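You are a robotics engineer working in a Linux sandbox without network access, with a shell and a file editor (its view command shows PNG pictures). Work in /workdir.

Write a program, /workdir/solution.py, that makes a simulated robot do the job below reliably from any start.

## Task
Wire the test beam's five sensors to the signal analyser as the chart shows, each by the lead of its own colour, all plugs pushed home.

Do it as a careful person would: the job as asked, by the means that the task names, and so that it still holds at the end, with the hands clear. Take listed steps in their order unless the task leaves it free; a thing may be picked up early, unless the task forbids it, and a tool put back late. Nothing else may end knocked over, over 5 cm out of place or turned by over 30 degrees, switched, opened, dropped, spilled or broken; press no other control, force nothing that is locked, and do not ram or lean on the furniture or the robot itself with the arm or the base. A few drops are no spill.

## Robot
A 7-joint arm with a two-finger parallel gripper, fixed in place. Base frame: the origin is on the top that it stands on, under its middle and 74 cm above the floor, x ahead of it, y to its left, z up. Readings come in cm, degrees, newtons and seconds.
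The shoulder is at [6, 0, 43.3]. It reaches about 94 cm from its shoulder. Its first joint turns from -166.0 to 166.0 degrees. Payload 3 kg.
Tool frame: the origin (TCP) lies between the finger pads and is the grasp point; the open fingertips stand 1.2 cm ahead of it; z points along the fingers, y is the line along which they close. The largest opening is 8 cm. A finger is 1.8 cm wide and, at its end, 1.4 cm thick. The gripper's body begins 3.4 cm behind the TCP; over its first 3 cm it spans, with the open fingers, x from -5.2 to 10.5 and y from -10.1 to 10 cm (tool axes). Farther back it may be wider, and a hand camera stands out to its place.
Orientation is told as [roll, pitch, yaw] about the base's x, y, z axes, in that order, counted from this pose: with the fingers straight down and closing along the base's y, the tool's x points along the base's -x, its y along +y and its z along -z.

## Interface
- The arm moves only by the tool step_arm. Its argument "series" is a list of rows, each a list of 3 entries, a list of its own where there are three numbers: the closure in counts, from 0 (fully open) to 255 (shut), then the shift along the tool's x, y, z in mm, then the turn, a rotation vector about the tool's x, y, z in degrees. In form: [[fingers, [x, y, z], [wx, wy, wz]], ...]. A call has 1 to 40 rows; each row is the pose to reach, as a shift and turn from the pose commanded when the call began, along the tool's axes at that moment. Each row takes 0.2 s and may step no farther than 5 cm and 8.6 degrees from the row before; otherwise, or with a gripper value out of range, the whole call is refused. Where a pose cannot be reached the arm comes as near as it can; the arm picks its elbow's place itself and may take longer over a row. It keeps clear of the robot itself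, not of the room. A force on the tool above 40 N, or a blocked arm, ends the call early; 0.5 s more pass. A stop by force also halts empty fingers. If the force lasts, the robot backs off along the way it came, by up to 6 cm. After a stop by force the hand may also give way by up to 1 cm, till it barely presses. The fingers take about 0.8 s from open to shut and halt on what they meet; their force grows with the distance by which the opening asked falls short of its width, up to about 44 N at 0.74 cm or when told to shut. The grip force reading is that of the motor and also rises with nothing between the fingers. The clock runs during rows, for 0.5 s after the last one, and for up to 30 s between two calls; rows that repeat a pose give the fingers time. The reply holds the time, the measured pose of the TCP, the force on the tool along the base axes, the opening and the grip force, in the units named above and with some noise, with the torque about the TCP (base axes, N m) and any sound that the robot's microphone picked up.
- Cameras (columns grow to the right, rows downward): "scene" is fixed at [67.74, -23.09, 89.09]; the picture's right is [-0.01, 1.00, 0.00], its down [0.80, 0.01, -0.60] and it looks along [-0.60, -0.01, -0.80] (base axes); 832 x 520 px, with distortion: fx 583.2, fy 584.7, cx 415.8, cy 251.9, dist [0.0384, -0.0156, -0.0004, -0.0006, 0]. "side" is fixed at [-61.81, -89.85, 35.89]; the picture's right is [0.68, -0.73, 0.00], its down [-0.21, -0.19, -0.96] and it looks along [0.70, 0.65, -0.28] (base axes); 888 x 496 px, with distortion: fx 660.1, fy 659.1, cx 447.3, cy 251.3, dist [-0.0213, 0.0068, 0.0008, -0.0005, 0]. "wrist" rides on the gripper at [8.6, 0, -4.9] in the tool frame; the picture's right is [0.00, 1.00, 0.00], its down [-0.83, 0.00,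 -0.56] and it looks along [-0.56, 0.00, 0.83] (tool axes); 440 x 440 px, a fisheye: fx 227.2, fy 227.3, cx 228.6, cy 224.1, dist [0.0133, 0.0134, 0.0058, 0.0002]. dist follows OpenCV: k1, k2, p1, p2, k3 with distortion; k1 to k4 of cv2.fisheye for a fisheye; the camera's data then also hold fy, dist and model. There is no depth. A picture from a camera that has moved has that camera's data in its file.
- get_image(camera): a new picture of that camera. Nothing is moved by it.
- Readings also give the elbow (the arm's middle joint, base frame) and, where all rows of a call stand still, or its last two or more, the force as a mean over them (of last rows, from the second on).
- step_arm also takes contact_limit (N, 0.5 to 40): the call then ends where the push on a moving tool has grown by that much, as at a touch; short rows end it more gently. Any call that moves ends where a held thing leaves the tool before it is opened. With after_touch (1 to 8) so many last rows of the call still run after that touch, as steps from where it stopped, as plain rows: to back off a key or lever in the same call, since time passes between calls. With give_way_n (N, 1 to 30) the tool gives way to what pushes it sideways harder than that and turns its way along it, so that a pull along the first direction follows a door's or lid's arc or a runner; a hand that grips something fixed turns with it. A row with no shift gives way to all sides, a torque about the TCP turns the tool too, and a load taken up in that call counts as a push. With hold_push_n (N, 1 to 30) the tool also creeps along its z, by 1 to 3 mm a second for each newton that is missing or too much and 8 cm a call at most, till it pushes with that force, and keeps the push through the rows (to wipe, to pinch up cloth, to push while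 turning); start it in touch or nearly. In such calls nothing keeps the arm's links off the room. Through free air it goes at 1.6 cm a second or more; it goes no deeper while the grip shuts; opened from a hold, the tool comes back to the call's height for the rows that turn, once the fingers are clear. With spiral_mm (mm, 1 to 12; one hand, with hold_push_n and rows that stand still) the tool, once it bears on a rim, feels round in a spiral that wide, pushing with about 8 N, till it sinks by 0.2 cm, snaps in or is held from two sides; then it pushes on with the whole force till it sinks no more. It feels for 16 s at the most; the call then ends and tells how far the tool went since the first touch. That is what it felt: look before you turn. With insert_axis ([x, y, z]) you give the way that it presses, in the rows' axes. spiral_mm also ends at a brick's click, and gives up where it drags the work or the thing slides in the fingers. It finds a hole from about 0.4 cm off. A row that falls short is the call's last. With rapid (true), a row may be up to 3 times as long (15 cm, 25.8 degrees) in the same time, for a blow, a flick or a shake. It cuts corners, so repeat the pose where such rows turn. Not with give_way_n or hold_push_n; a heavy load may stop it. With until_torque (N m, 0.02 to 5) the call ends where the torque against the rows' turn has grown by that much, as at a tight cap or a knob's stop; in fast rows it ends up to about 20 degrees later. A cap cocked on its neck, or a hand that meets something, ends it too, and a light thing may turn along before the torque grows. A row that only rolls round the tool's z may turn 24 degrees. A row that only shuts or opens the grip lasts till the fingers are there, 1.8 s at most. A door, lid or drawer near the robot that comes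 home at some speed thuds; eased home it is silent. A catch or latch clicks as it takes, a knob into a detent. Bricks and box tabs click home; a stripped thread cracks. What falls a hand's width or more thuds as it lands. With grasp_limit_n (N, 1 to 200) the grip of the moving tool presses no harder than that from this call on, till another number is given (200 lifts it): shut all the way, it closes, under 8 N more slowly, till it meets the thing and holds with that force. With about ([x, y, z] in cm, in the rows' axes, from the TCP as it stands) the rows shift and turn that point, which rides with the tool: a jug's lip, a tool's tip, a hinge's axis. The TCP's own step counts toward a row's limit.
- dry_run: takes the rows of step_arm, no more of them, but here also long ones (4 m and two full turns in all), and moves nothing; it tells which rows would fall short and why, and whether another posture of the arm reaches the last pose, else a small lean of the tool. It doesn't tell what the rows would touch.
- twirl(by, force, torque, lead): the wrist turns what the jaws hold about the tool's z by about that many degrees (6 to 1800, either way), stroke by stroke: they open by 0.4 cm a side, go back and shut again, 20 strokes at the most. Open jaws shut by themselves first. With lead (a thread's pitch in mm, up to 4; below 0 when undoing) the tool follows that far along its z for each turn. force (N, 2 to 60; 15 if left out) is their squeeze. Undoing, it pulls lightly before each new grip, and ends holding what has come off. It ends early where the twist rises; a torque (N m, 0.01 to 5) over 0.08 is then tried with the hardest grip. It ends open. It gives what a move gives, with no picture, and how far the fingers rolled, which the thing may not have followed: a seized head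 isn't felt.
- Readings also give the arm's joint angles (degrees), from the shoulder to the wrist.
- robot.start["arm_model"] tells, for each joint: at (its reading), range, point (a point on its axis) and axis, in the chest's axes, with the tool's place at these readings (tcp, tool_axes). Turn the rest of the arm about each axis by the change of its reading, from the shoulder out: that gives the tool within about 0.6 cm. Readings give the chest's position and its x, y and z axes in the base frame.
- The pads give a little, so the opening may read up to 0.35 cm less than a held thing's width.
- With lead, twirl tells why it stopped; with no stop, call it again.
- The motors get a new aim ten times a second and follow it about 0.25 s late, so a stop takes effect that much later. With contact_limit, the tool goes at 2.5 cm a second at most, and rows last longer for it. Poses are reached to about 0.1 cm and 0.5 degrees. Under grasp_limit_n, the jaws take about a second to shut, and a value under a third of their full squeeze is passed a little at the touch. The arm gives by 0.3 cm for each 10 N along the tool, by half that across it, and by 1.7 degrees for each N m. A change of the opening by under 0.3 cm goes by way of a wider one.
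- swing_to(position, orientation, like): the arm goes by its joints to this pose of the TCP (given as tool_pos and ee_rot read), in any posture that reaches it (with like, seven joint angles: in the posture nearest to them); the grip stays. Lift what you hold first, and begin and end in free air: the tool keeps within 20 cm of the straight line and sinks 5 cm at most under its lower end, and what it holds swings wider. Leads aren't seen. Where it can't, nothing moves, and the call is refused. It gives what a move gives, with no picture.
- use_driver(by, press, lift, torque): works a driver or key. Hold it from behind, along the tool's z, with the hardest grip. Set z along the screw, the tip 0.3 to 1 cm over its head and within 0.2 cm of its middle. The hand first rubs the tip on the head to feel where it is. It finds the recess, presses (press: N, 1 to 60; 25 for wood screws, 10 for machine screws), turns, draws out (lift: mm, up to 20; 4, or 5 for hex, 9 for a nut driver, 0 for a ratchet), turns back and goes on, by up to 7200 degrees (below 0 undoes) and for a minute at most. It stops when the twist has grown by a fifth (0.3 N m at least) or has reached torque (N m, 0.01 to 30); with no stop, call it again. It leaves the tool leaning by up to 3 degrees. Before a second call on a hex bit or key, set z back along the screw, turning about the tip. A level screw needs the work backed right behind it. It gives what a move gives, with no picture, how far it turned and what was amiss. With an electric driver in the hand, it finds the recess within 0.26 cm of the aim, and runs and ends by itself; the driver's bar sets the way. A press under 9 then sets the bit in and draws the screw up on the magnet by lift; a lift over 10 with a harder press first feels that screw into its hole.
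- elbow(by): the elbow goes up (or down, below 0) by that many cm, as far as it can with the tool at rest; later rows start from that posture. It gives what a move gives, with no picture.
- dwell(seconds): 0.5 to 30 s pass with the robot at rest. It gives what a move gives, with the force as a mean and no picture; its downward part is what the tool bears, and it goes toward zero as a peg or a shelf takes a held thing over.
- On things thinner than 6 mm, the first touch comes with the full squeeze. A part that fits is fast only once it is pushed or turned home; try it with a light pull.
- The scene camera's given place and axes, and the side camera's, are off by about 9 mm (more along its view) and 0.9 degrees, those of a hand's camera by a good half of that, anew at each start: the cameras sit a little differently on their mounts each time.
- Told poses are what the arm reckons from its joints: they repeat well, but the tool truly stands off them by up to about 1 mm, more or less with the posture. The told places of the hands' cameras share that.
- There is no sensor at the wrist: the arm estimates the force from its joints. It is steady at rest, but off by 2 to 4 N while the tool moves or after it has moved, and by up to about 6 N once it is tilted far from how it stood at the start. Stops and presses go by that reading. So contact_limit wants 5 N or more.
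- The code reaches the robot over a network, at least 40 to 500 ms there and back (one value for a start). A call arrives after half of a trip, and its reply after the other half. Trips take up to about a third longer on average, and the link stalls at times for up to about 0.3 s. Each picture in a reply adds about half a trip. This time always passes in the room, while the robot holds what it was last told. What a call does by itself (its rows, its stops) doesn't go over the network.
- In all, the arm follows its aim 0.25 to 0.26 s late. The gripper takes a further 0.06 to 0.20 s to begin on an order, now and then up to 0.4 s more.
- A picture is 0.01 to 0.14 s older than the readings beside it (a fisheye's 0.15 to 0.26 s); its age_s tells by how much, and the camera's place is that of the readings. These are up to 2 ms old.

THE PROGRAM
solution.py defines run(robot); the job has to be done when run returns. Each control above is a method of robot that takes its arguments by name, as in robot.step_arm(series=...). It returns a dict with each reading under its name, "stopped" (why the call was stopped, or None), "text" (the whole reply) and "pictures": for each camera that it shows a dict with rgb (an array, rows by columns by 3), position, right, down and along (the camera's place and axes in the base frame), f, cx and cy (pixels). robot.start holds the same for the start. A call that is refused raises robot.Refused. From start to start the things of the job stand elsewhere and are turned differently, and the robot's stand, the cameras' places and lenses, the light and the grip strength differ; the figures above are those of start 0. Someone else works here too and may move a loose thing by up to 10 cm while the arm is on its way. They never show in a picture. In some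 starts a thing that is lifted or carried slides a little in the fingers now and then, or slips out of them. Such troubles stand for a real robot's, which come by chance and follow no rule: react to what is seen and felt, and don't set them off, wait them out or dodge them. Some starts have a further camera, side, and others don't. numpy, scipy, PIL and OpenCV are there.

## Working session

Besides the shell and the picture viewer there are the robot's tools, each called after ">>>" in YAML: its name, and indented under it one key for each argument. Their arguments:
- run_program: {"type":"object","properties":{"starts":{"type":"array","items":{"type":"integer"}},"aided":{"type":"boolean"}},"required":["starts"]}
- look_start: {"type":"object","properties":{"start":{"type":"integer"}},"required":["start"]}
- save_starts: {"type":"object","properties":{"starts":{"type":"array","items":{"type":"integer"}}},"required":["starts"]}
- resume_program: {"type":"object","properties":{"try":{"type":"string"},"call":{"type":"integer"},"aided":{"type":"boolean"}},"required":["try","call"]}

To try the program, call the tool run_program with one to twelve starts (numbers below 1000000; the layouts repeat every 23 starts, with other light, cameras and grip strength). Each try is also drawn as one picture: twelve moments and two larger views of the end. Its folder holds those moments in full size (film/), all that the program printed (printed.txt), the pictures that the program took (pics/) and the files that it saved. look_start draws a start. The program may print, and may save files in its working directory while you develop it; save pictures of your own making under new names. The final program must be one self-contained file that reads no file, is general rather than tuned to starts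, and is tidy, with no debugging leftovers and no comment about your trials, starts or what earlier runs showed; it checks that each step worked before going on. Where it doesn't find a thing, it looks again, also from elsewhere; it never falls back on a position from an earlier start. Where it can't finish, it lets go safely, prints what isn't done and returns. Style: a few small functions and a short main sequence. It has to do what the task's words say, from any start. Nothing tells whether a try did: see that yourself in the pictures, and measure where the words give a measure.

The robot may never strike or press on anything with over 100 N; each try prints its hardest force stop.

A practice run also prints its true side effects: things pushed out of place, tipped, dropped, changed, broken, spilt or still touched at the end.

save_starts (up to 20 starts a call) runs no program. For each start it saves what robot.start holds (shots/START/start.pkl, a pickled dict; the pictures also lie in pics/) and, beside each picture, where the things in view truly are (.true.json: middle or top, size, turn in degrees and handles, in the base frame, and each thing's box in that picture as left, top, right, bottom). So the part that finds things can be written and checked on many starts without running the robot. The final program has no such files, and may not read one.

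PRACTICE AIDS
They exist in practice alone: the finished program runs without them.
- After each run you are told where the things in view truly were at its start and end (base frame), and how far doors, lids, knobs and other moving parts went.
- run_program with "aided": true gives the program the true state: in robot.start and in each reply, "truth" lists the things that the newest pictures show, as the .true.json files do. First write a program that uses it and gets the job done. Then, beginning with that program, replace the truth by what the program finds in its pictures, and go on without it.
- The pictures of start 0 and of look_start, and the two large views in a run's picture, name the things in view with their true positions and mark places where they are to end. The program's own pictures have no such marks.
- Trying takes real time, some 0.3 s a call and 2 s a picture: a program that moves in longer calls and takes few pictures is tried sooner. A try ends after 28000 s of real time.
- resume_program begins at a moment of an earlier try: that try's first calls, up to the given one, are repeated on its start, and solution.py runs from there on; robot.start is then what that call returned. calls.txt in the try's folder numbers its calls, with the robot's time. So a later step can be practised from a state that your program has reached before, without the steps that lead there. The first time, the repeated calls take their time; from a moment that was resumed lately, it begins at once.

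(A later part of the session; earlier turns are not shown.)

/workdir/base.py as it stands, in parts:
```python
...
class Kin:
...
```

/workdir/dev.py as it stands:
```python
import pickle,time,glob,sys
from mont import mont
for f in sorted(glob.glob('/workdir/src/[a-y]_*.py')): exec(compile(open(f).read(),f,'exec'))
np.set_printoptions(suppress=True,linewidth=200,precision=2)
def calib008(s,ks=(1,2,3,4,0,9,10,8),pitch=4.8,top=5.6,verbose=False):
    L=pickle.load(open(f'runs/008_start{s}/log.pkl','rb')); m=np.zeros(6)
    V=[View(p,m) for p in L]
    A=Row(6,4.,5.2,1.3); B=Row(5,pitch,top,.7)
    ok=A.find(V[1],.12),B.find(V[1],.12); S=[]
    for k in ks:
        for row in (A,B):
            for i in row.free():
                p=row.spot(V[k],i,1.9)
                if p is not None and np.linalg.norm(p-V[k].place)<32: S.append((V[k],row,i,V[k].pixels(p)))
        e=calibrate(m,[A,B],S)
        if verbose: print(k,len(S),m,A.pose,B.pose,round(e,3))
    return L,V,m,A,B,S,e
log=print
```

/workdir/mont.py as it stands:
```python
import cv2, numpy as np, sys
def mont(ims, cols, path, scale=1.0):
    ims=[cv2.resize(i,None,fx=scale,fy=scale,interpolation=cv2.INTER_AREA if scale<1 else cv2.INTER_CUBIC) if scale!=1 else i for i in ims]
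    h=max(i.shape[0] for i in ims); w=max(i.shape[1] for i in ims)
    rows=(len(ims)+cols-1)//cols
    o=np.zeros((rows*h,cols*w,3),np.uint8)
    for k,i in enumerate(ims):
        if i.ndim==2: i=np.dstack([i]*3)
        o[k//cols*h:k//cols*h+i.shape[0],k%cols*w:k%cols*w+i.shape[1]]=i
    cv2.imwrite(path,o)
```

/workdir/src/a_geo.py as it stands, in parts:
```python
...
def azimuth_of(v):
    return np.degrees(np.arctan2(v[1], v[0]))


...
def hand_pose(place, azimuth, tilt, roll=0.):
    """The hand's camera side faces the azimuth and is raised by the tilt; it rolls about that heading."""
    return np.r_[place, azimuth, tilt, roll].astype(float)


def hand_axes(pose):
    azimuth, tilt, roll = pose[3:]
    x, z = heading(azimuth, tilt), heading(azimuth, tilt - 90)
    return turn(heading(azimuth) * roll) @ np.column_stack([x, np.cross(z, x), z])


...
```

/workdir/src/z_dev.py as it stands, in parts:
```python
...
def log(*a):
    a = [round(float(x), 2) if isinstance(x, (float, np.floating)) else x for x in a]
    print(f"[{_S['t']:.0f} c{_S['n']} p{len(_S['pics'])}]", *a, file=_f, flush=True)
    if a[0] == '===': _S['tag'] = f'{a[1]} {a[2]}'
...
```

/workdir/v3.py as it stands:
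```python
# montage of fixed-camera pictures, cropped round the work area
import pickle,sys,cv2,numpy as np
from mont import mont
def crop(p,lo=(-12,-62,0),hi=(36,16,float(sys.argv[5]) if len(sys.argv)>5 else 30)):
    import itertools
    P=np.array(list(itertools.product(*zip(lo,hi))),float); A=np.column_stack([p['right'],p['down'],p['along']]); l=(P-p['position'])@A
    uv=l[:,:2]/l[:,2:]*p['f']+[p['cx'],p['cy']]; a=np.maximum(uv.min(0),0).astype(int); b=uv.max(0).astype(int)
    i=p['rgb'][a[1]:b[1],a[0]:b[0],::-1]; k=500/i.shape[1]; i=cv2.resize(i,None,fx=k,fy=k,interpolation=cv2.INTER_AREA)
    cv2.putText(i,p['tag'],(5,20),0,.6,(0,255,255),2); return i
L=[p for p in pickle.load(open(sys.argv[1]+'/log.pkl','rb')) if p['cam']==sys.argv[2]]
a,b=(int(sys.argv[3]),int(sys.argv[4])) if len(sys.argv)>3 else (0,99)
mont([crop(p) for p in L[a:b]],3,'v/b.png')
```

```bash
cd /workdir; for s in 0 2; do echo == $s; grep -vE "options|azimuth|survey|above " runs/013_start$s/log.txt | sed 's/array//g; s/  */ /g' | cut -c1-200 | head -48; done
```

```text
== 0
[21 c13 p4] chart [ 38.69 -7.5 -11.25] [2 3 1 6 4] [0.89 0.92 0.89 0.92 0.92] [0.74 0.74 0.61 0.74 0.63]
[36 c19 p6] === yellow 0
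[43 c23 p7] plugs yellow [([ -3.78, -58.9 , 183.75, 0.84]), ([ -3.75, -62.85, 184.5 , 0.81])]
[48 c26 p8] close [ -3.68 -58.87 180. ] 0.93 [-0. -0. -0.] 0.0
[58 c30 p8] gripped -0.01 1.26
[59 c31 p8] spot [ 1.89 -45.45 225. ]
[82 c37 p9] socket [ 23.11 -24.24 5.29] [0.04 0.06 0. ] 1.26
[90 c41 p10] pushed [ 0.08 -0.04 -1.2 ] [-2.2, 2.1, 2.3] True
[98 c45 p11] after [ 13.9 -40.97 25.95 -51.05 -44.8 0.35] [([9.0, -27.6, 4.4], None, 10.4), ([-3.2, -41.1, 0.9], 82, None), ([23.1, -24.3, 6.5], 0, None)]
[98 c45 p11] === yellow 0
[105 c49 p12] plugs yellow [([ -3.43, -41.27, 224.25, 0.87]), ([ 5.37, -18.7 , 173.25, 0.65]), ([ 9.65, -20.72, 179.25, 0.57])]
[116 c52 p12] flattened [ 0. -0.01 0.05]
[120 c56 p13] close [ -3.63 -40.8 222. ] 0.9 [-0.2 0.22 0. ] 0.26
[129 c60 p13] gripped 0.26 1.26
[142 c65 p14] socket [22.45 8.26 5.71] [-0. -0.03 0. ] 1.26
[150 c69 p15] pushed [ 0.07 -0.05 -1.06] [-1.8, 0.6, 0.8] True
[159 c73 p16] after [ 13.93 -41.01 26. -51.56 -45.1 -0.14] [([20.4, -7.7, 8.6], None, 11.2), ([22.6, 8.2, 7.0], 3, None), ([23.1, -24.3, 6.5], 0, None)]
[159 c73 p16] === blue 0
[166 c77 p17] plugs blue [([ -1.68, -51.05, 186.75, 0.9 ]), ([ -1.3 , -55. , 187.5 , 0.89]), ([ -3.03, -75.42, 186. , 0.7 ]), ([-12.33, -66.82, 100.5 , 0.56])]
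[172 c80 p18] close [ -1.53 -51. 185.25] 0.94 [ 0. -0. -0.] 0.0
[181 c84 p18] gripped -0.02 1.26
[182 c85 p18] spot [ 9.9 -65.24 245. ]
[192 c87 p18] short [ 8.01 -75.66 50. 295.14 -45. 0. ] [ 8.66 -66.26 50.63 255.83 -21.9 0.19] [-95.6, 52.4, 20.1, 25.6, -8.4, 123.9, -159.5] 0.05]
width: 1.26
grasp_force: 44.1
joint angles: [-95.6, 52.4, 20.1, 25.6, -8.4, 123.9, -159.5]
elbow: [5.9, -29.9, 56.4]
out of reach, approached as far as the arm can: row 15 (row 15: the arm is stretched; short by 1.4 cm and 6.0 degrees)
joints allow a turn about the tool's z of: [280.0, -50.0]
chest position: [0.01, -0.01, 43.3]
chest axes: [[1.0, 0.0, 0.0], [0.0, 1.0, 0.0], [0.0, 0.0, 1.0]]
[192 c87 p18] TROUBLE a pose is out of reach
[204 c91 p18] NOTE step_arm None ['heard: thud']
[206 c92 p18] NOTE step_arm None ['heard: thud']
[206 c93 p19] after [ 11.72 -61.3 17.94 244.93 45.1 -0.07] [([5.8, -90.5, -73.3], None, -72.3), ([10.6, -80.1, -73.3], 90, None), ([6.7, -82.9, -73.3], 90, None)]
[206 c93 p19] === blue 1
[211 c97 p20] plugs blue [([ -3.05, -75.6 , 189.75, 0.66]), ([-14.75, -75.65, 315. , 0.57]), ([-12.33, -66.82, 100.5 , 0.56])]
[222 c100 p20] flattened [0.03 0.05 0.01]
[227 c104 p21] close [ -1.5 -77.35 210.75] 0.24 [-0.15 0.26 0. ] 0.54
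[227 c104 p21] TROUBLE the blue plug is not where it was
[229 c106 p22] after [ 1.23 -74.86 17.96 189.73 45.2 -0.07] [([5.8, -90.5, -73.3], None, -72.3), ([10.6, -80.1, -73.3], 90, None), ([6.7, -82.9, -73.3], 90, None)]
[229 c106 p22] === blue 2
[234 c110 p23] plugs blue [([ -2.98, -75.6 , 188.25, 0.67]), ([-12.33, -66.8 , 100.5 , 0.56])]
[245 c113 p23] flattened [-0.01 -0.02 0.02]
[250 c117 p24] close [ -1.4 -77.15 209.25] 0.24 [-0.15 0.26 0. ] 0.5
[250 c117 p24] TROUBLE the blue plug is not where it was
[252 c119 p25] after [ 1.36 -74.99 18.07 188.2 45. 0. ] [([5.8, -90.5, -73.3], None, -72.3), ([10.6, -80.1, -73.3], 90, None), ([6.7, -82.9, -73.3], 90, None)]
[252 c119 p25] === blue 3
== 2
[21 c13 p4] chart [ 38.22 -11.5 9.62] [2 3 1 6 4] [0.91 0.92 0.89 0.9 0.91] [0.75 0.74 0.64 0.74 0.66]
[36 c19 p6] === yellow 0
[44 c23 p7] plugs yellow [([ 2.1 , -59.45, 181.5 , 0.84]), ([ 1.97, -63.42, 182.25, 0.82])]
[50 c26 p8] close [ 2.05 -63.2 177.75] 0.93 [-0. -0. -0.] 0.0
[60 c30 p8] gripped 0.06 1.26
[62 c31 p8] spot [ 1.38 -44.94 225. ]
[85 c37 p9] socket [ 22.6 -23.72 5.3 ] [-0.04 -0.05 0. ] 1.26
[94 c41 p10] pushed [ 0.05 0.1 -1.16] [-1.2, 4.5, 3.9] True
[102 c45 p11] after [ 14.05 -41.07 25.96 -50.71 -45.3 0.21] [([11.3, -27.6, 2.8], None, 10.4), ([22.6, -23.6, 6.5], 1, None), ([1.2, -45.8, 0.7], 90, None)]
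[102 c45 p11] === yellow 0
[110 c49 p12] plugs yellow [([ 0.95, -46.22, 236.25, 0.9 ]), ([ 25.65, -20.62, 252.75, 0.56])]
[121 c52 p12] flattened [-0.04 0.02 0.04]
[126 c56 p13] close [ 1.05 -46.1 237. ] 0.93 [ 0. -0. -0.] 0.0
[136 c60 p13] gripped 0.04 1.26
[151 c65 p14] socket [22.55 8.09 5.65] [-0.12 -0.05 0. ] 1.26
[160 c69 p15] pushed [ 0.1 0.07 -1.17] [-0.7, 1.7, 3.8] True
[169 c73 p16] after [ 13.94 -40.87 26.2 -50.9 -44.5 0. ] [([18.6, -7.7, 10.7], None, 14.1), ([22.6, -23.5, 6.5], 0, None), ([22.4, 8.2, 7.0], 2, None)]
[169 c73 p16] === blue 0
[177 c77 p17] plugs blue [([ -1.33, -51.3 , 180.75, 0.9 ]), ([ -1.3 , -55.32, 182.25, 0.88]), ([-12.75, -67.32, 101.25, 0.56])]
[182 c80 p18] close [ -1.18 -51.2 180. ] 0.94 [-0. -0. -0.] 0.0
[192 c84 p18] gripped 0.06 1.29
[194 c85 p18] spot [ 9.34 -64.72 245. ]
[204 c87 p18] short [ 7.43 -75.15 50. 294.74 -45. 0. ] [ 8.38 -66.46 50.59 252.96 -21.6 0.09] [-102.5, 52.8, 39.2, 29.6, -21.1, 122.4, -152.9] h: 1.29
grasp_force: 41.8
joint angles: [-102.5, 52.8, 39.2, 29.6, -21.1, 122.4, -152.9]
elbow: [4.8, -29.51, 57.28]
out of reach, approached as far as the arm can: row 15 (row 15: the arm is stretched; short by 1.4 cm and 7.0 degrees)
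joints allow a turn about the tool's z of: [280.0, -50.0]
chest position: [-0.01, 0.01, 43.3]
chest axes: [[1.0, 0.0001, 0.0], [-0.0001, 1.0, 0.0], [0.0, 0.0, 1.0]]
[204 c87 p18] TROUBLE a pose is out of reach
[218 c93 p19] after [ 11.24 -60.78 18.11 244.93 45. -0.07] [([-11.2, -62.0, -9.1], None, 1.1), ([-12.9, -61.9, -30.7], 4, None), ([1.2, -64.1, 0.7], 90, None)]
[218 c93 p19] === blue 1
[224 c97 p20] plugs blue [([-12.45, -53.22, 262.5 , 0.73]), ([-12.68, -67.2 , 101.25, 0.56])]
[236 c100 p20] flattened [ 0.02 -0.1 -0.08]
[241 c104 p21] close [-11.85 -53.77 284.25] 0.64 [0.29 0.07 0. ] 0.41
[241 c104 p21] TROUBLE the blue plug is not where it was
[243 c106 p22] after [-12.41 -52.53 18.01 82.6 0.1 -0.1 ] [([-12.5, -52.0, -21.5], None, 0.0), ([-11.9, -51.6, -45.7], 5, None), ([-11.7, -52.8, 1.5], 135, None)]
[243 c106 p22] === blue 2
[250 c110 p23] plugs blue [([-12.53, -53.2 , 259.5 , 0.71]), ([-12.7 , -67.32, 102. , 0.56])]
[261 c113 p23] flattened [ 0.01 0.02 -0. ]
[266 c117 p24] close [-11.9 -52.9 297. ] 0.68 [ 0. 0. -0.] 0.5
[266 c117 p24] TROUBLE the blue plug is not where it was
[268 c119 p25] after [-10.49 -49.39 18.03 239.78 45.1 0.28] [([-12.5, -52.0, -21.5], None, 0.0), ([-11.9, -51.6, -45.7], 5, None), ([-11.7, -52.8, 1.5], 135, None)]
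[268 c119 p25] === blue 3
[274 c123 p26] plugs blue [([-12.5 , -53.22, 260.25, 0.72]), ([-12.68, -67.32, 100.5 , 0.56])]
[285 c126 p26] flattened [-0.03 0.03 -0.01]
[290 c130 p27] close [-11.9 -52.9 297.75] 0.68 [ 0. 0. -0.] 0.5
```

```bash
cd /workdir; python v3.py runs/013_start12 scene 0 99 25
```

```text
(no output)
```

View /workdir/v/b.png

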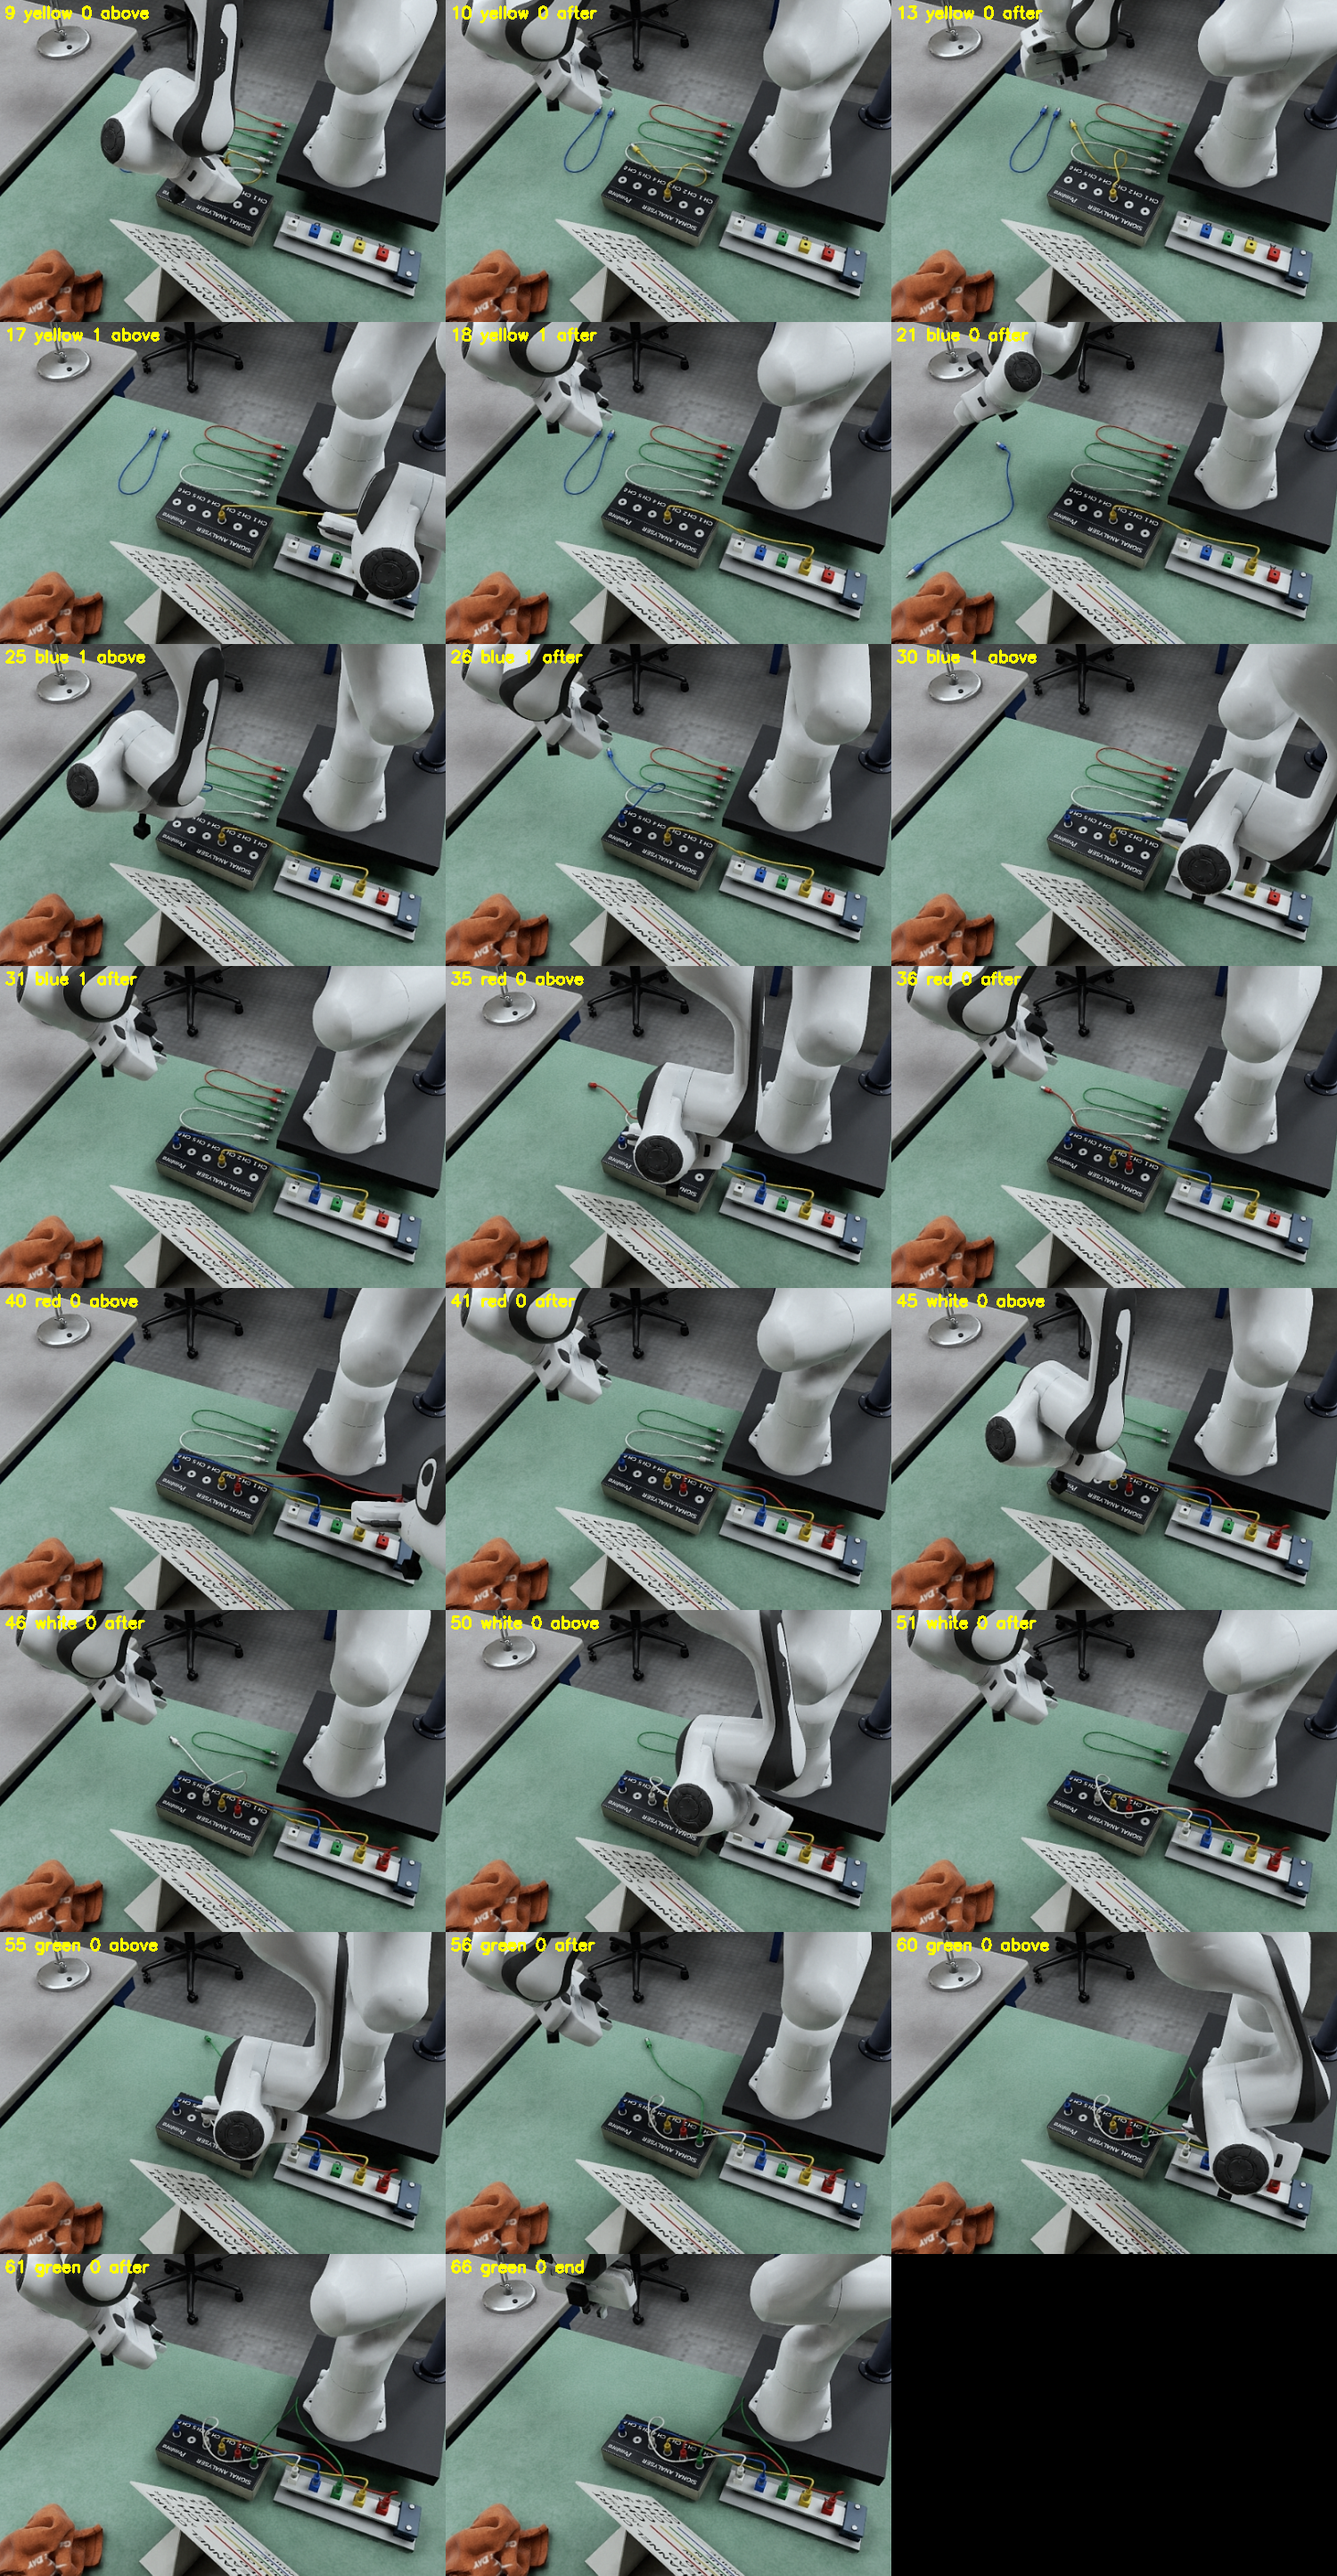

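```bash
cd /workdir; cat > v4.py <<'E'
# last wrist views of several runs
import pickle,sys,cv2,numpy as np
from mont import mont
I=[]
for r in sys.argv[1:]:
    L=pickle.load(open(r+'/log.pkl','rb')); W=[p for p in L if p['cam']=='wrist']
    for p in W[-3:-1]:
        i=cv2.resize(p['rgb'][:330,:,::-1],None,fx=1.7,fy=1.7,interpolation=cv2.INTER_CUBIC); cv2.putText(i,r[5:],(5,20),0,.6,(0,255,255),2); I.append(i)
mont(I,2,'v/a.png',1)
E
python v4.py runs/013_start2 runs/013_start19 runs/013_start0; for s in 12 2 19; do echo == $s; grep -E "TROUBLE|NOTE|spiral|gripped|===" runs/013_start$s/log.txt | cut -c1-110 | awk '{printf "%s | ", $0} END{print ""}' | sed 's/ c[0-9]* p[0-9]*//g'; done
```

```text
== 12
[37] === yellow 0 | [60] gripped -0.01 1.29 | [100] === yellow 0 | [123] gripped -0.02 1.26 | [125] TROUBLE the yellow plug is not held well | [139] === yellow 1 | [170] gripped -0.0 1.3 | [201] === blue 0 | [224] gripped -0.0 1.27 | [235] TROUBLE a pose is out of reach | [249] === blue 1 | [281] gripped -0.01 1.29 | [320] === blue 1 | [353] gripped -0.01 1.3 | [384] === red 0 | [408] gripped -0.0 1.27 | [452] === red 0 | [486] gripped -0.02 1.27 | [518] === white 0 | [542] gripped -0.02 1.29 | [585] === white 0 | [619] gripped -0.01 1.27 | [649] === green 0 | [674] gripped -0.02 1.3 | [717] === green 0 | [750] gripped -0.0 1.29 | 
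== 2
[36] === yellow 0 | [60] gripped 0.06 1.26 | [102] === yellow 0 | [136] gripped 0.04 1.26 | [169] === blue 0 | [192] gripped 0.06 1.29 | [204] TROUBLE a pose is out of reach | [218] === blue 1 | [241] TROUBLE the blue plug is not where it was | [243] === blue 2 | [266] TROUBLE the blue plug is not where it was | [268] === blue 3 | [290] TROUBLE the blue plug is not where it was | [292] === blue 4 | [314] TROUBLE the blue plug is not where it was | [317] === blue 5 | [338] TROUBLE the blue plug is not where it was | [341] === blue 6 | [363] TROUBLE the blue plug is not where it was | [365] === red 0 | [387] gripped -0.02 1.26 | [432] === red 0 | [466] gripped 0.05 1.29 | [500] === white 0 | [526] gripped 0.18 1.23 | [568] === white 0 | [602] gripped 0.06 1.26 | [634] === green 0 | [653] TROUBLE the fingers did not get round the green plug | [656] === green 1 | [684] TROUBLE the fingers did not get round the green plug | [686] === green 2 | [714] TROUBLE the fingers did not get round the green plug | [716] === green 3 | [744] TROUBLE the fingers did not get round the green plug | [746] === green 4 | [774] TROUBLE the fingers did not get round the green plug | [776] === green 5 | [804] TROUBLE the fingers did not get round the green plug | [806] === green 6 | [835] TROUBLE the fingers did not get round the green plug | 
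== 19
[36] === yellow 0 | [59] gripped 0.01 1.3 | [100] === yellow 0 | [133] gripped 0.29 1.3 | [164] === blue 0 | [187] gripped 0.02 1.27 | [198] TROUBLE a pose is out of reach | [212] === blue 1 | [243] gripped -0.01 1.27 | [255] TROUBLE a pose is out of reach | [269] === blue 2 | [300] gripped -0.01 1.27 | [310] TROUBLE a pose is out of reach | [324] === blue 3 | [342] TROUBLE a pose is out of reach | [343] === blue 4 | [361] TROUBLE a pose is out of reach | [362] === blue 5 | [396] gripped 0.01 1.27 | [436] === blue 5 | [469] gripped -0.0 1.3 | [511] spiral [ 0.35 -0.05 -0.96] t: 511.4 | [528] NOTE step_arm stopped in row 2: it sank and bears again, or is held from two sides; the command | [528] spiral [-0.43 -0.05 -1.1 ] t: 528.3 | [546] NOTE step_arm stopped in row 2: it sank and bears again, or is held from two sides; the command | [546] spiral [ 0.66 -0.08 -1.31] t: 546.4 | [554] === red 0 | [578] gripped -0.01 1.27 | [622] === red 0 | [645] gripped 0.33 1.3 | [674] NOTE step_arm stopped in row 2: it sank and bears again, or is held from two sides; the command | [674] spiral [-0.2  -0.13 -1.35] t: 674.3 | [683] === white 0 | [708] gripped 0.04 1.27 | [751] === white 0 | [785] gripped -0.0 1.27 | [814] === green 0 | [837] gripped 0.01 1.3 | [880] === green 0 | [903] gripped -0.02 1.27 | 
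```

View /workdir/v/a.png

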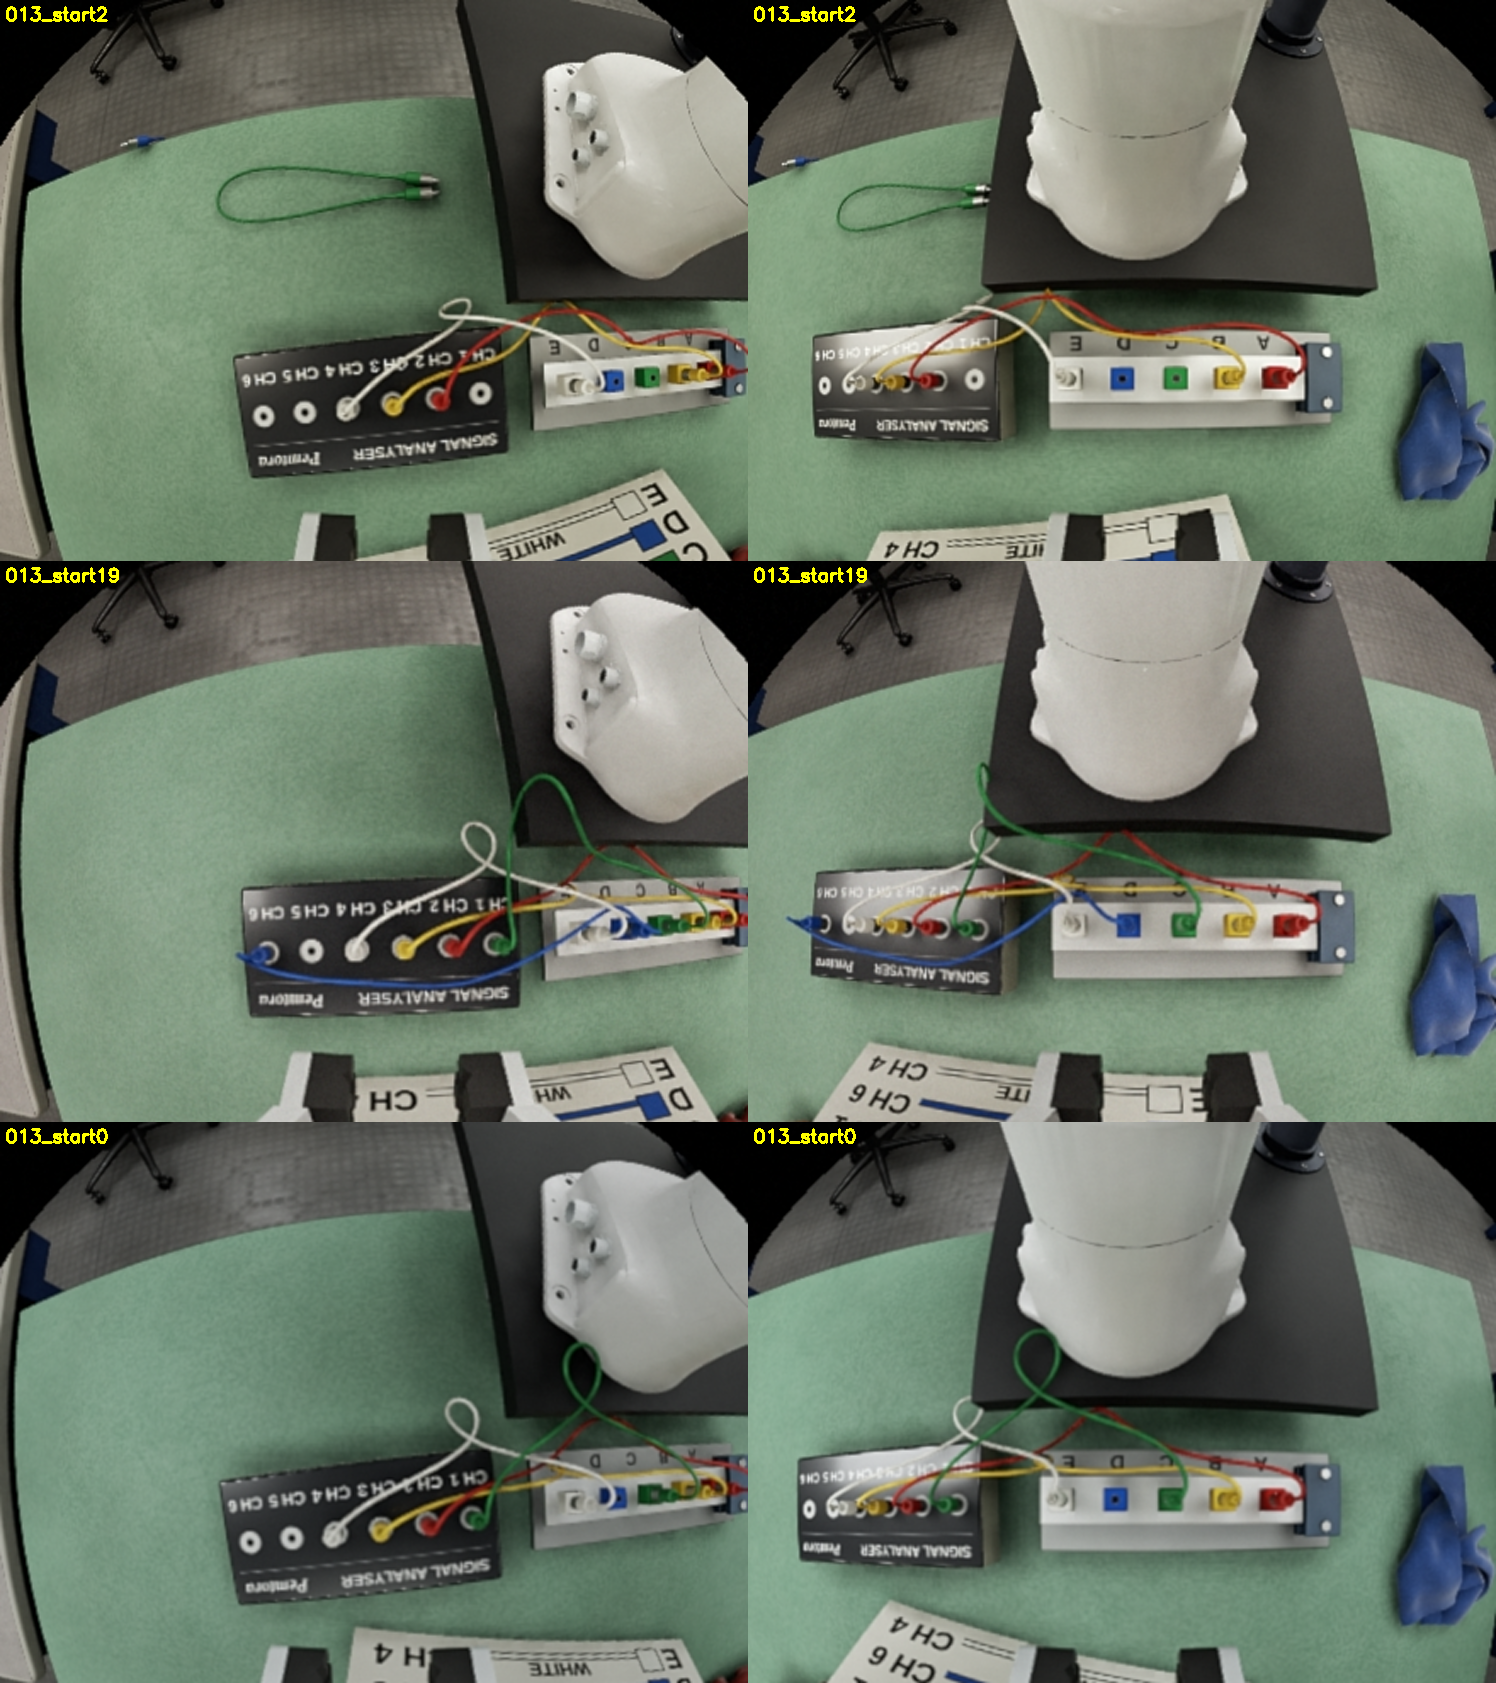

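```bash
cd /workdir; for s in 0 12 2 19; do echo == $s; python - <<E
import re
L=open('runs/013_start$s/log.txt').read().split('\n'); spot=None
for l in L:
    if '===' in l: c=l.split()[4]
    if '] spot' in l: spot=l.split('spot')[1]
    if 'TROUBLE' in l: spot=None
    if '] after' in l and spot:
        a=re.findall(r'\(\[(.*?)\], (\d+), None',l); a=[x for x in a if float(x[0].split(',')[2])<5]; s=f'{c} spot {spot} -> {a}'; spot=False
    elif '] plugs' in l and spot is False: print(s, re.search(r'array\((.*?)\)',l).group(1)); spot=None
E
done | sed 's/  */ /g'; sed -n '/=== blue 3/,/=== red 0/p' runs/013_start19/log.txt | grep -E "short|reach|close|socket|pushed|spiral|above|heard|sank|felt" | sed 's/  */ /g' | cut -c1-250; sed -n '/^\[622.*=== red 0/,/=== white/p' runs/013_start19/log.txt | grep -E "plugs|flatt|close|socket|pushed|spiral|above" | sed 's/  */ /g' | cut -c1-250
```

```text
== 0
== 12
== 2
== 19
[342 c150 p26] short [ 9.7 -61.3 7.02 256.25 45. 0. ] [ 9.49 -61.84 11.59 255.9 44.9 -0. ] [-47.8, 57.8, -37.2, 125.5, -2.3, -32.8, -133.3] asp_force: 0.0
out of reach, approached as far as the arm can: row 3 (row 3: joint 6 at its end (1 is at the shoulder); short by 1.8 cm and 0.0 degrees)
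[342 c150 p26] TROUBLE a pose is out of reach
[361 c161 p28] short [ 9.67 -61.32 7.02 256.25 45. 0. ] [ 9.44 -61.81 11.3 256.12 44.9 -0.28] [-50.5, 56.6, -33.4, 125.3, 2.5, -33.0, -140.1] asp_force: 0.0
out of reach, approached as far as the arm can: row 3 (row 3: joint 6 at its end (1 is at the shoulder); short by 1.6 cm and 0.0 degrees)
[361 c161 p28] TROUBLE a pose is out of reach
[386 c174 p31] close [ 9.15 -64.75 270. ] 0.93 [ 0. -0. -0.] 0.0
[420 c185 p32] socket [ 21.77 -35.15 5.27] [-0. -0. 0.] 1.27
[420 c186 p33] above [ 21.2 -35.1 16.93 -7.69 -45. -0.21] [([12.1, -39.5, 6.6], None, 19.7), ([20.3, -35.0, 16.0], 1, None), ([3.9, -47.0, 1.3], 60, None)]
[428 c189 p33] pushed [ 0.11 -0.03 -0.98] [1.2, 1.4, 1.0] True
[460 c204 p36] close [ 3.92 -47.47 120.75] 0.91 [-0. -0. -0.] 0.0
[484 c213 p37] socket [22.5 -1.33 5.7 ] [-0.04 0.01 0. ] 1.3
[484 c214 p38] above [ 21.94 -1.42 17.35 -0.24 -44.9 0.14] [([22.5, -19.2, 12.7], None, 20.5), ([21.8, -35.2, 6.5], 1, None), ([21.3, -1.4, 16.8], 13, None)]
[493 c217 p38] pushed [ 0.25 -0.05 -0.94] [3.0, 0.7, 0.3] False
[511 c219 p38] spiral [ 0.35 -0.05 -0.96] t: 511.4
[520 c223 p38] pushed [ 0.06 -0.01 -0.44] [0.4, 0.3, 1.1] False
[528 c225 p38] NOTE step_arm stopped in row 2: it sank and bears again, or is held from two sides; the commanded pose is now the measured one []
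[528 c225 p38] spiral [-0.43 -0.05 -1.1 ] t: 528.3
stopped in row 2: it sank and bears again, or is held from two sides; the commanded pose is now the measured one
[536 c229 p38] pushed [ 0.09 -0.08 -0.44] [3.3, 0.4, 1.4] False
[546 c231 p38] NOTE step_arm stopped in row 2: it sank and bears again, or is held from two sides; the commanded pose is now the measured one ['heard: snap']
[546 c231 p38] spiral [ 0.66 -0.08 -1.31] t: 546.4
heard: snap
stopped in row 2: it sank and bears again, or is held from two sides; the commanded pose is now the measured one
[630 c265 p45] plugs red [array([ 5.95, -44.1 , 243. , 0.84]), array([ 25.27, -14.2 , 210. , 0.59])]
[636 c268 p46] close [ 5.95 -44.12 243.75] 0.86 [ 0.27 -0.13 -0. ] 0.13
[660 c277 p47] socket [22.49 13.07 5.7 ] [-0.03 -0.01 0. ] 1.27
[660 c278 p48] above [ 22.05 12.98 17.44 20.06 -45.3 0.14] [([18.3, -2.7, 14.2], None, 21.0), ([22.6, -19.2, 6.5], 0, None), ([21.2, 12.7, 16.9], 1, None)]
[667 c281 p48] pushed [ 0.03 0.04 -0.41] [1.4, 1.6, 3.4] False
[674 c283 p48] spiral [-0.2 -0.13 -1.35] t: 674.3Traceback (most recent call last):
  File "<stdin>", line 8, in <module>
ValueError: could not convert string to float: ' 4.4]'
Traceback (most recent call last):
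  File "<stdin>", line 8, in <module>
ValueError: could not convert string to float: ' 3.1]'
Traceback (most recent call last):
  File "<stdin>", line 8, in <module>
ValueError: could not convert string to float: ' 2.8]'
Traceback (most recent call last):
  File "<stdin>", line 8, in <module>
ValueError: could not convert string to float: ' 5.0]'
```

```bash
cd /workdir; cat > land.py <<'E'
import re,sys
for d in sys.argv[1:]:
    L=open(d+'/log.txt').read().split('\n'); spot=None
    for l in L:
        if '===' in l: c=l.split()[4]
        if '] spot' in l: spot=l.split('spot')[1]; a=''
        if 'TROUBLE' in l: spot=None
        if '] after' in l and spot:
            a=re.findall(r'\(\[([^\]]*)\], (\d+), None',l); a=[x for x in a if float(x[0].split(',')[2])<5]
        elif '] plugs' in l and spot:
            m=re.search(r'array\((.*?)\)',l); print(re.sub(' +',' ',f'{d[5:]} {c} spot {spot} -> {a} {m and m.group(1)}')); spot=None
E
python land.py runs/013_start*; python - <<'E'
import pickle,cv2,numpy as np
from mont import mont
L=pickle.load(open('runs/013_start19/log.pkl','rb'))
I=[]
for k in (31,32,35,36,45,46):
    p=L[k] if L[k]['cam']=='wrist' else L[k-1]
    i=p['rgb'][...,::-1].copy(); cv2.putText(i,p['tag'],(5,20),0,.6,(0,255,255),2); I.append(i)
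mont(I,3,'v/a.png',1.1)
E
```

```text
013_start0 yellow spot [ 1.89 -45.45 225. ] -> [('-3.2, -41.1, 0.9', '82')] [ -3.43, -41.27, 224.25, 0.87]
013_start0 red spot [ 7. -47.96 240. ] -> [('8.8, -42.8, 0.9', '80')] [ 8.72, -42.97, 243.75, 0.87]
013_start0 white spot [ 3.41 -48.04 225. ] -> [('6.4, -47.2, 0.7', '90')] [ 6.4 , -47.15, 246. , 0.9 ]
013_start0 green spot [ 0.27 -38.87 225. ] -> [('2.5, -37.3, 0.7', '90')] [ 2.47, -37.32, 231.75, 0.93]
013_start12 yellow spot [ 1.18 -44.45 225. ] -> [('8.2, -39.0, 0.7', '90')] [ 8.07, -38.97, 240. , 0.87]
013_start12 blue spot [ -2.7 -49.21 210. ] -> [('-2.7, -52.4, 0.7', '90')] [ -3. , -52.62, 220.5 , 0.9 ]
013_start12 red spot [ 4.33 -45.46 235. ] -> [('3.5, -52.0, 0.7', '90')] [ 3.4 , -52.3 , 261. , 0.86]
013_start12 white spot [ 4.12 -48.67 230. ] -> [('3.9, -45.7, 0.7', '90')] [ 3.82, -45.65, 245.25, 0.91]
013_start12 green spot [ -1.55 -35.83 220. ] -> [('-6.1, -41.7, 0.7', '90')] [ -6.3, -41.8, 219. , 0.9]
013_start19 yellow spot [ -0.28 -45.79 225. ] -> [('-1.9, -40.5, 1.3', '60')] [ -2.45, -40.75, 228. , 0.77]
013_start19 blue spot [ -2.48 -49.15 210. ] -> [('3.9, -47.0, 1.3', '60')] [ 3.65, -46.85, 115.5 , 0.89]
013_start19 red spot [ 4.18 -45.38 235. ] -> [('6.1, -43.9, 1.0', '77')] [ 5.95, -44.1 , 243. , 0.84]
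013_start19 white spot [ 4.15 -48.61 230. ] -> [('5.1, -48.1, 0.7', '90')] [ 5.07, -48.12, 237.75, 0.92]
013_start19 green spot [ -1.79 -35.74 220. ] -> [('-3.8, -29.5, 0.7', '90')] [ -3.95, -29.47, 218.25, 0.88]
013_start2 yellow spot [ 1.38 -44.94 225. ] -> [('1.2, -45.8, 0.7', '90')] [ 0.95, -46.22, 236.25, 0.9 ]
013_start2 red spot [ 6.51 -47.44 240. ] -> [('7.0, -54.0, 0.7', '90')] [ 6.85, -54.6 , 264. , 0.85]
013_start2 white spot [ 2.89 -47.52 225. ] -> [('1.3, -42.6, 1.3', '60')] [ 1.12, -42.8 , 227.25, 0.86]
```

View /workdir/v/a.png

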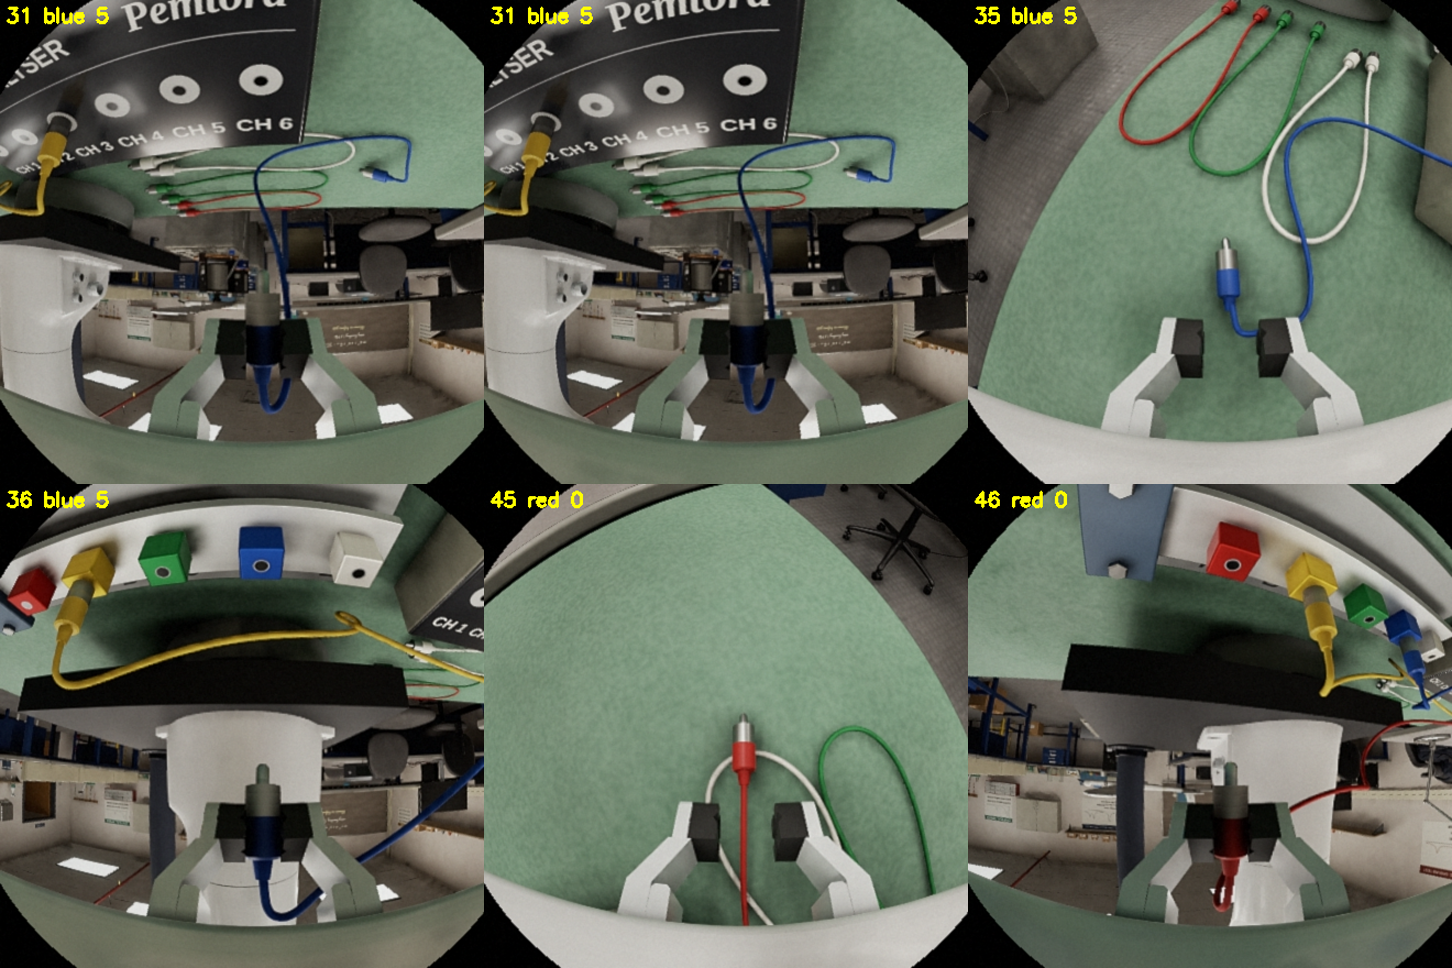

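```bash
cd /workdir; grep -B1 elbow runs/013_start12/moves.txt | cut -c1-150 | head -12; python - <<'E'
from dev import *
from base import Kin
st=pickle.load(open('shots/0/start.pkl','rb')); K=Kin(st); print(np.degrees(K.lim).T)
def ik(p,q):
    q,ok=K.ik(p[:3],hand_axes(p),np.radians(q),200); return np.degrees(q).round(),ok
for pl in ([0,-60,50],[0,-66,50],[5,-60,44]):
  for tilt in (-10,-20,-30):
    for w in (370,):
        p=hand_pose(pl,azimuth_of(pl)+w,tilt); print(pl,tilt,w,*ik(p,[-100,20,10,80,-10,110,-190]))
for p in (hand_pose([20,-40,45],310,-45),hand_pose([40,-21,38],320,-45),hand_pose([38,-21,22],310,-45),hand_pose([38,-6,22],310,-45),hand_pose([40,-6,38],320,-45)):
    print(p,*ik(p,[-70,10,20,130,-20,90,-160]))
E
```

```text
20 step_arm  41.9 [13.98, -40.96, 22.01] [-0.1, 20.1, 0.2] [1.0, -0.2, -1.7] 8.0 [-119, 8, 44, 147, -40, 40, -41]  
21 elbow {'by': 30} 42.9 [13.98, -40.96, 22.01] [-0.1, 20.1, 0.2] [1.1, -0.3, -1.6] 8.0 [-119, 8, 44, 147, -40, 40, -42]  
--
46 step_arm  105.4 [14.0, -40.98, 22.0] [-0.2, 20.1, 0.0] [-1.0, 0.0, -0.3] 2.59 [-121, 8, 45, 147, -41, 40, -41]  
47 elbow {'by': 30} 106.4 [14.0, -40.98, 22.0] [-0.2, 20.0, 0.1] [-1.0, 0.0, -0.2] 2.59 [-121, 8, 45, 147, -41, 40, -41]  
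--
65 step_arm  142.3 [14.02, -40.88, 22.0] [-0.2, 19.6, 0.4] [-1.8, -0.9, -1.3] 2.46 [-113, 6, 37, 148, -39, 39, -43]  
66 elbow {'by': 30} 143.3 [14.01, -40.88, 22.0] [-0.2, 19.6, 0.4] [-1.7, -1.0, -1.3] 2.46 [-113, 6, 37, 148, -39, 39, -43]  
--
93 step_arm  206.4 [13.94, -40.98, 22.03] [-0.1, 19.9, 0.1] [1.5, 0.1, 0.8] 2.59 [-123, 8, 47, 147, -41, 40, -41]  
94 elbow {'by': 30} 207.5 [13.94, -40.98, 22.03] [-0.1, 19.9, 0.1] [1.6, 0.0, 0.7] 2.59 [-123, 8, 47, 147, -41, 40, -41]  
--
[[-164.  -99. -164.    6. -164.  -33. -209.]
 [ 164.   99.  164.  174.  164.  179.  119.]]
[0, -60, 50] -10 370 [-104.   15.   10.   88.   -5.   88. -193.] True
[0, -60, 50] -20 370 [-102.   23.   10.   75.   -8.  102. -192.] True
[0, -60, 50] -30 370 [ -99.   33.   10.   60.  -11.  117. -192.] True
[0, -66, 50] -10 370 [-102.   28.   10.   68.   -7.   94. -192.] True
[0, -66, 50] -20 370 [ -98.   42.   10.   45.  -11.  114. -192.] True
[0, -66, 50] -30 370 [ -91.   61.  -12.   11.    2.  135. -199.] False
[5, -60, 44] -10 370 [-101.   15.   12.   96.   -6.   79. -192.] True
[5, -60, 44] -20 370 [ -99.   22.   12.   85.   -9.   93. -191.] True
[5, -60, 44] -30 370 [ -97.   31.   12.   72.  -11.  107. -190.] True
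[ 20. -40.  45. 310. -45.   0.] [ -79.    6.   15.  108.  -12.  110. -193.] True
[ 40. -21.  38. 320. -45.   0.] [ -63.    8.   30.  118.    2.  100. -172.] True
[ 38. -21.  22. 310. -45.   0.] [ -65.   22.   28.  128.    1.   77. -165.] True
[ 38.  -6.  22. 310. -45.   0.] [ -58.   12.   36.  143.   15.   68. -161.] True
[ 40.  -6.  38. 320. -45.   0.] [ -56.   -5.   37.  132.   17.   96. -166.] True
```

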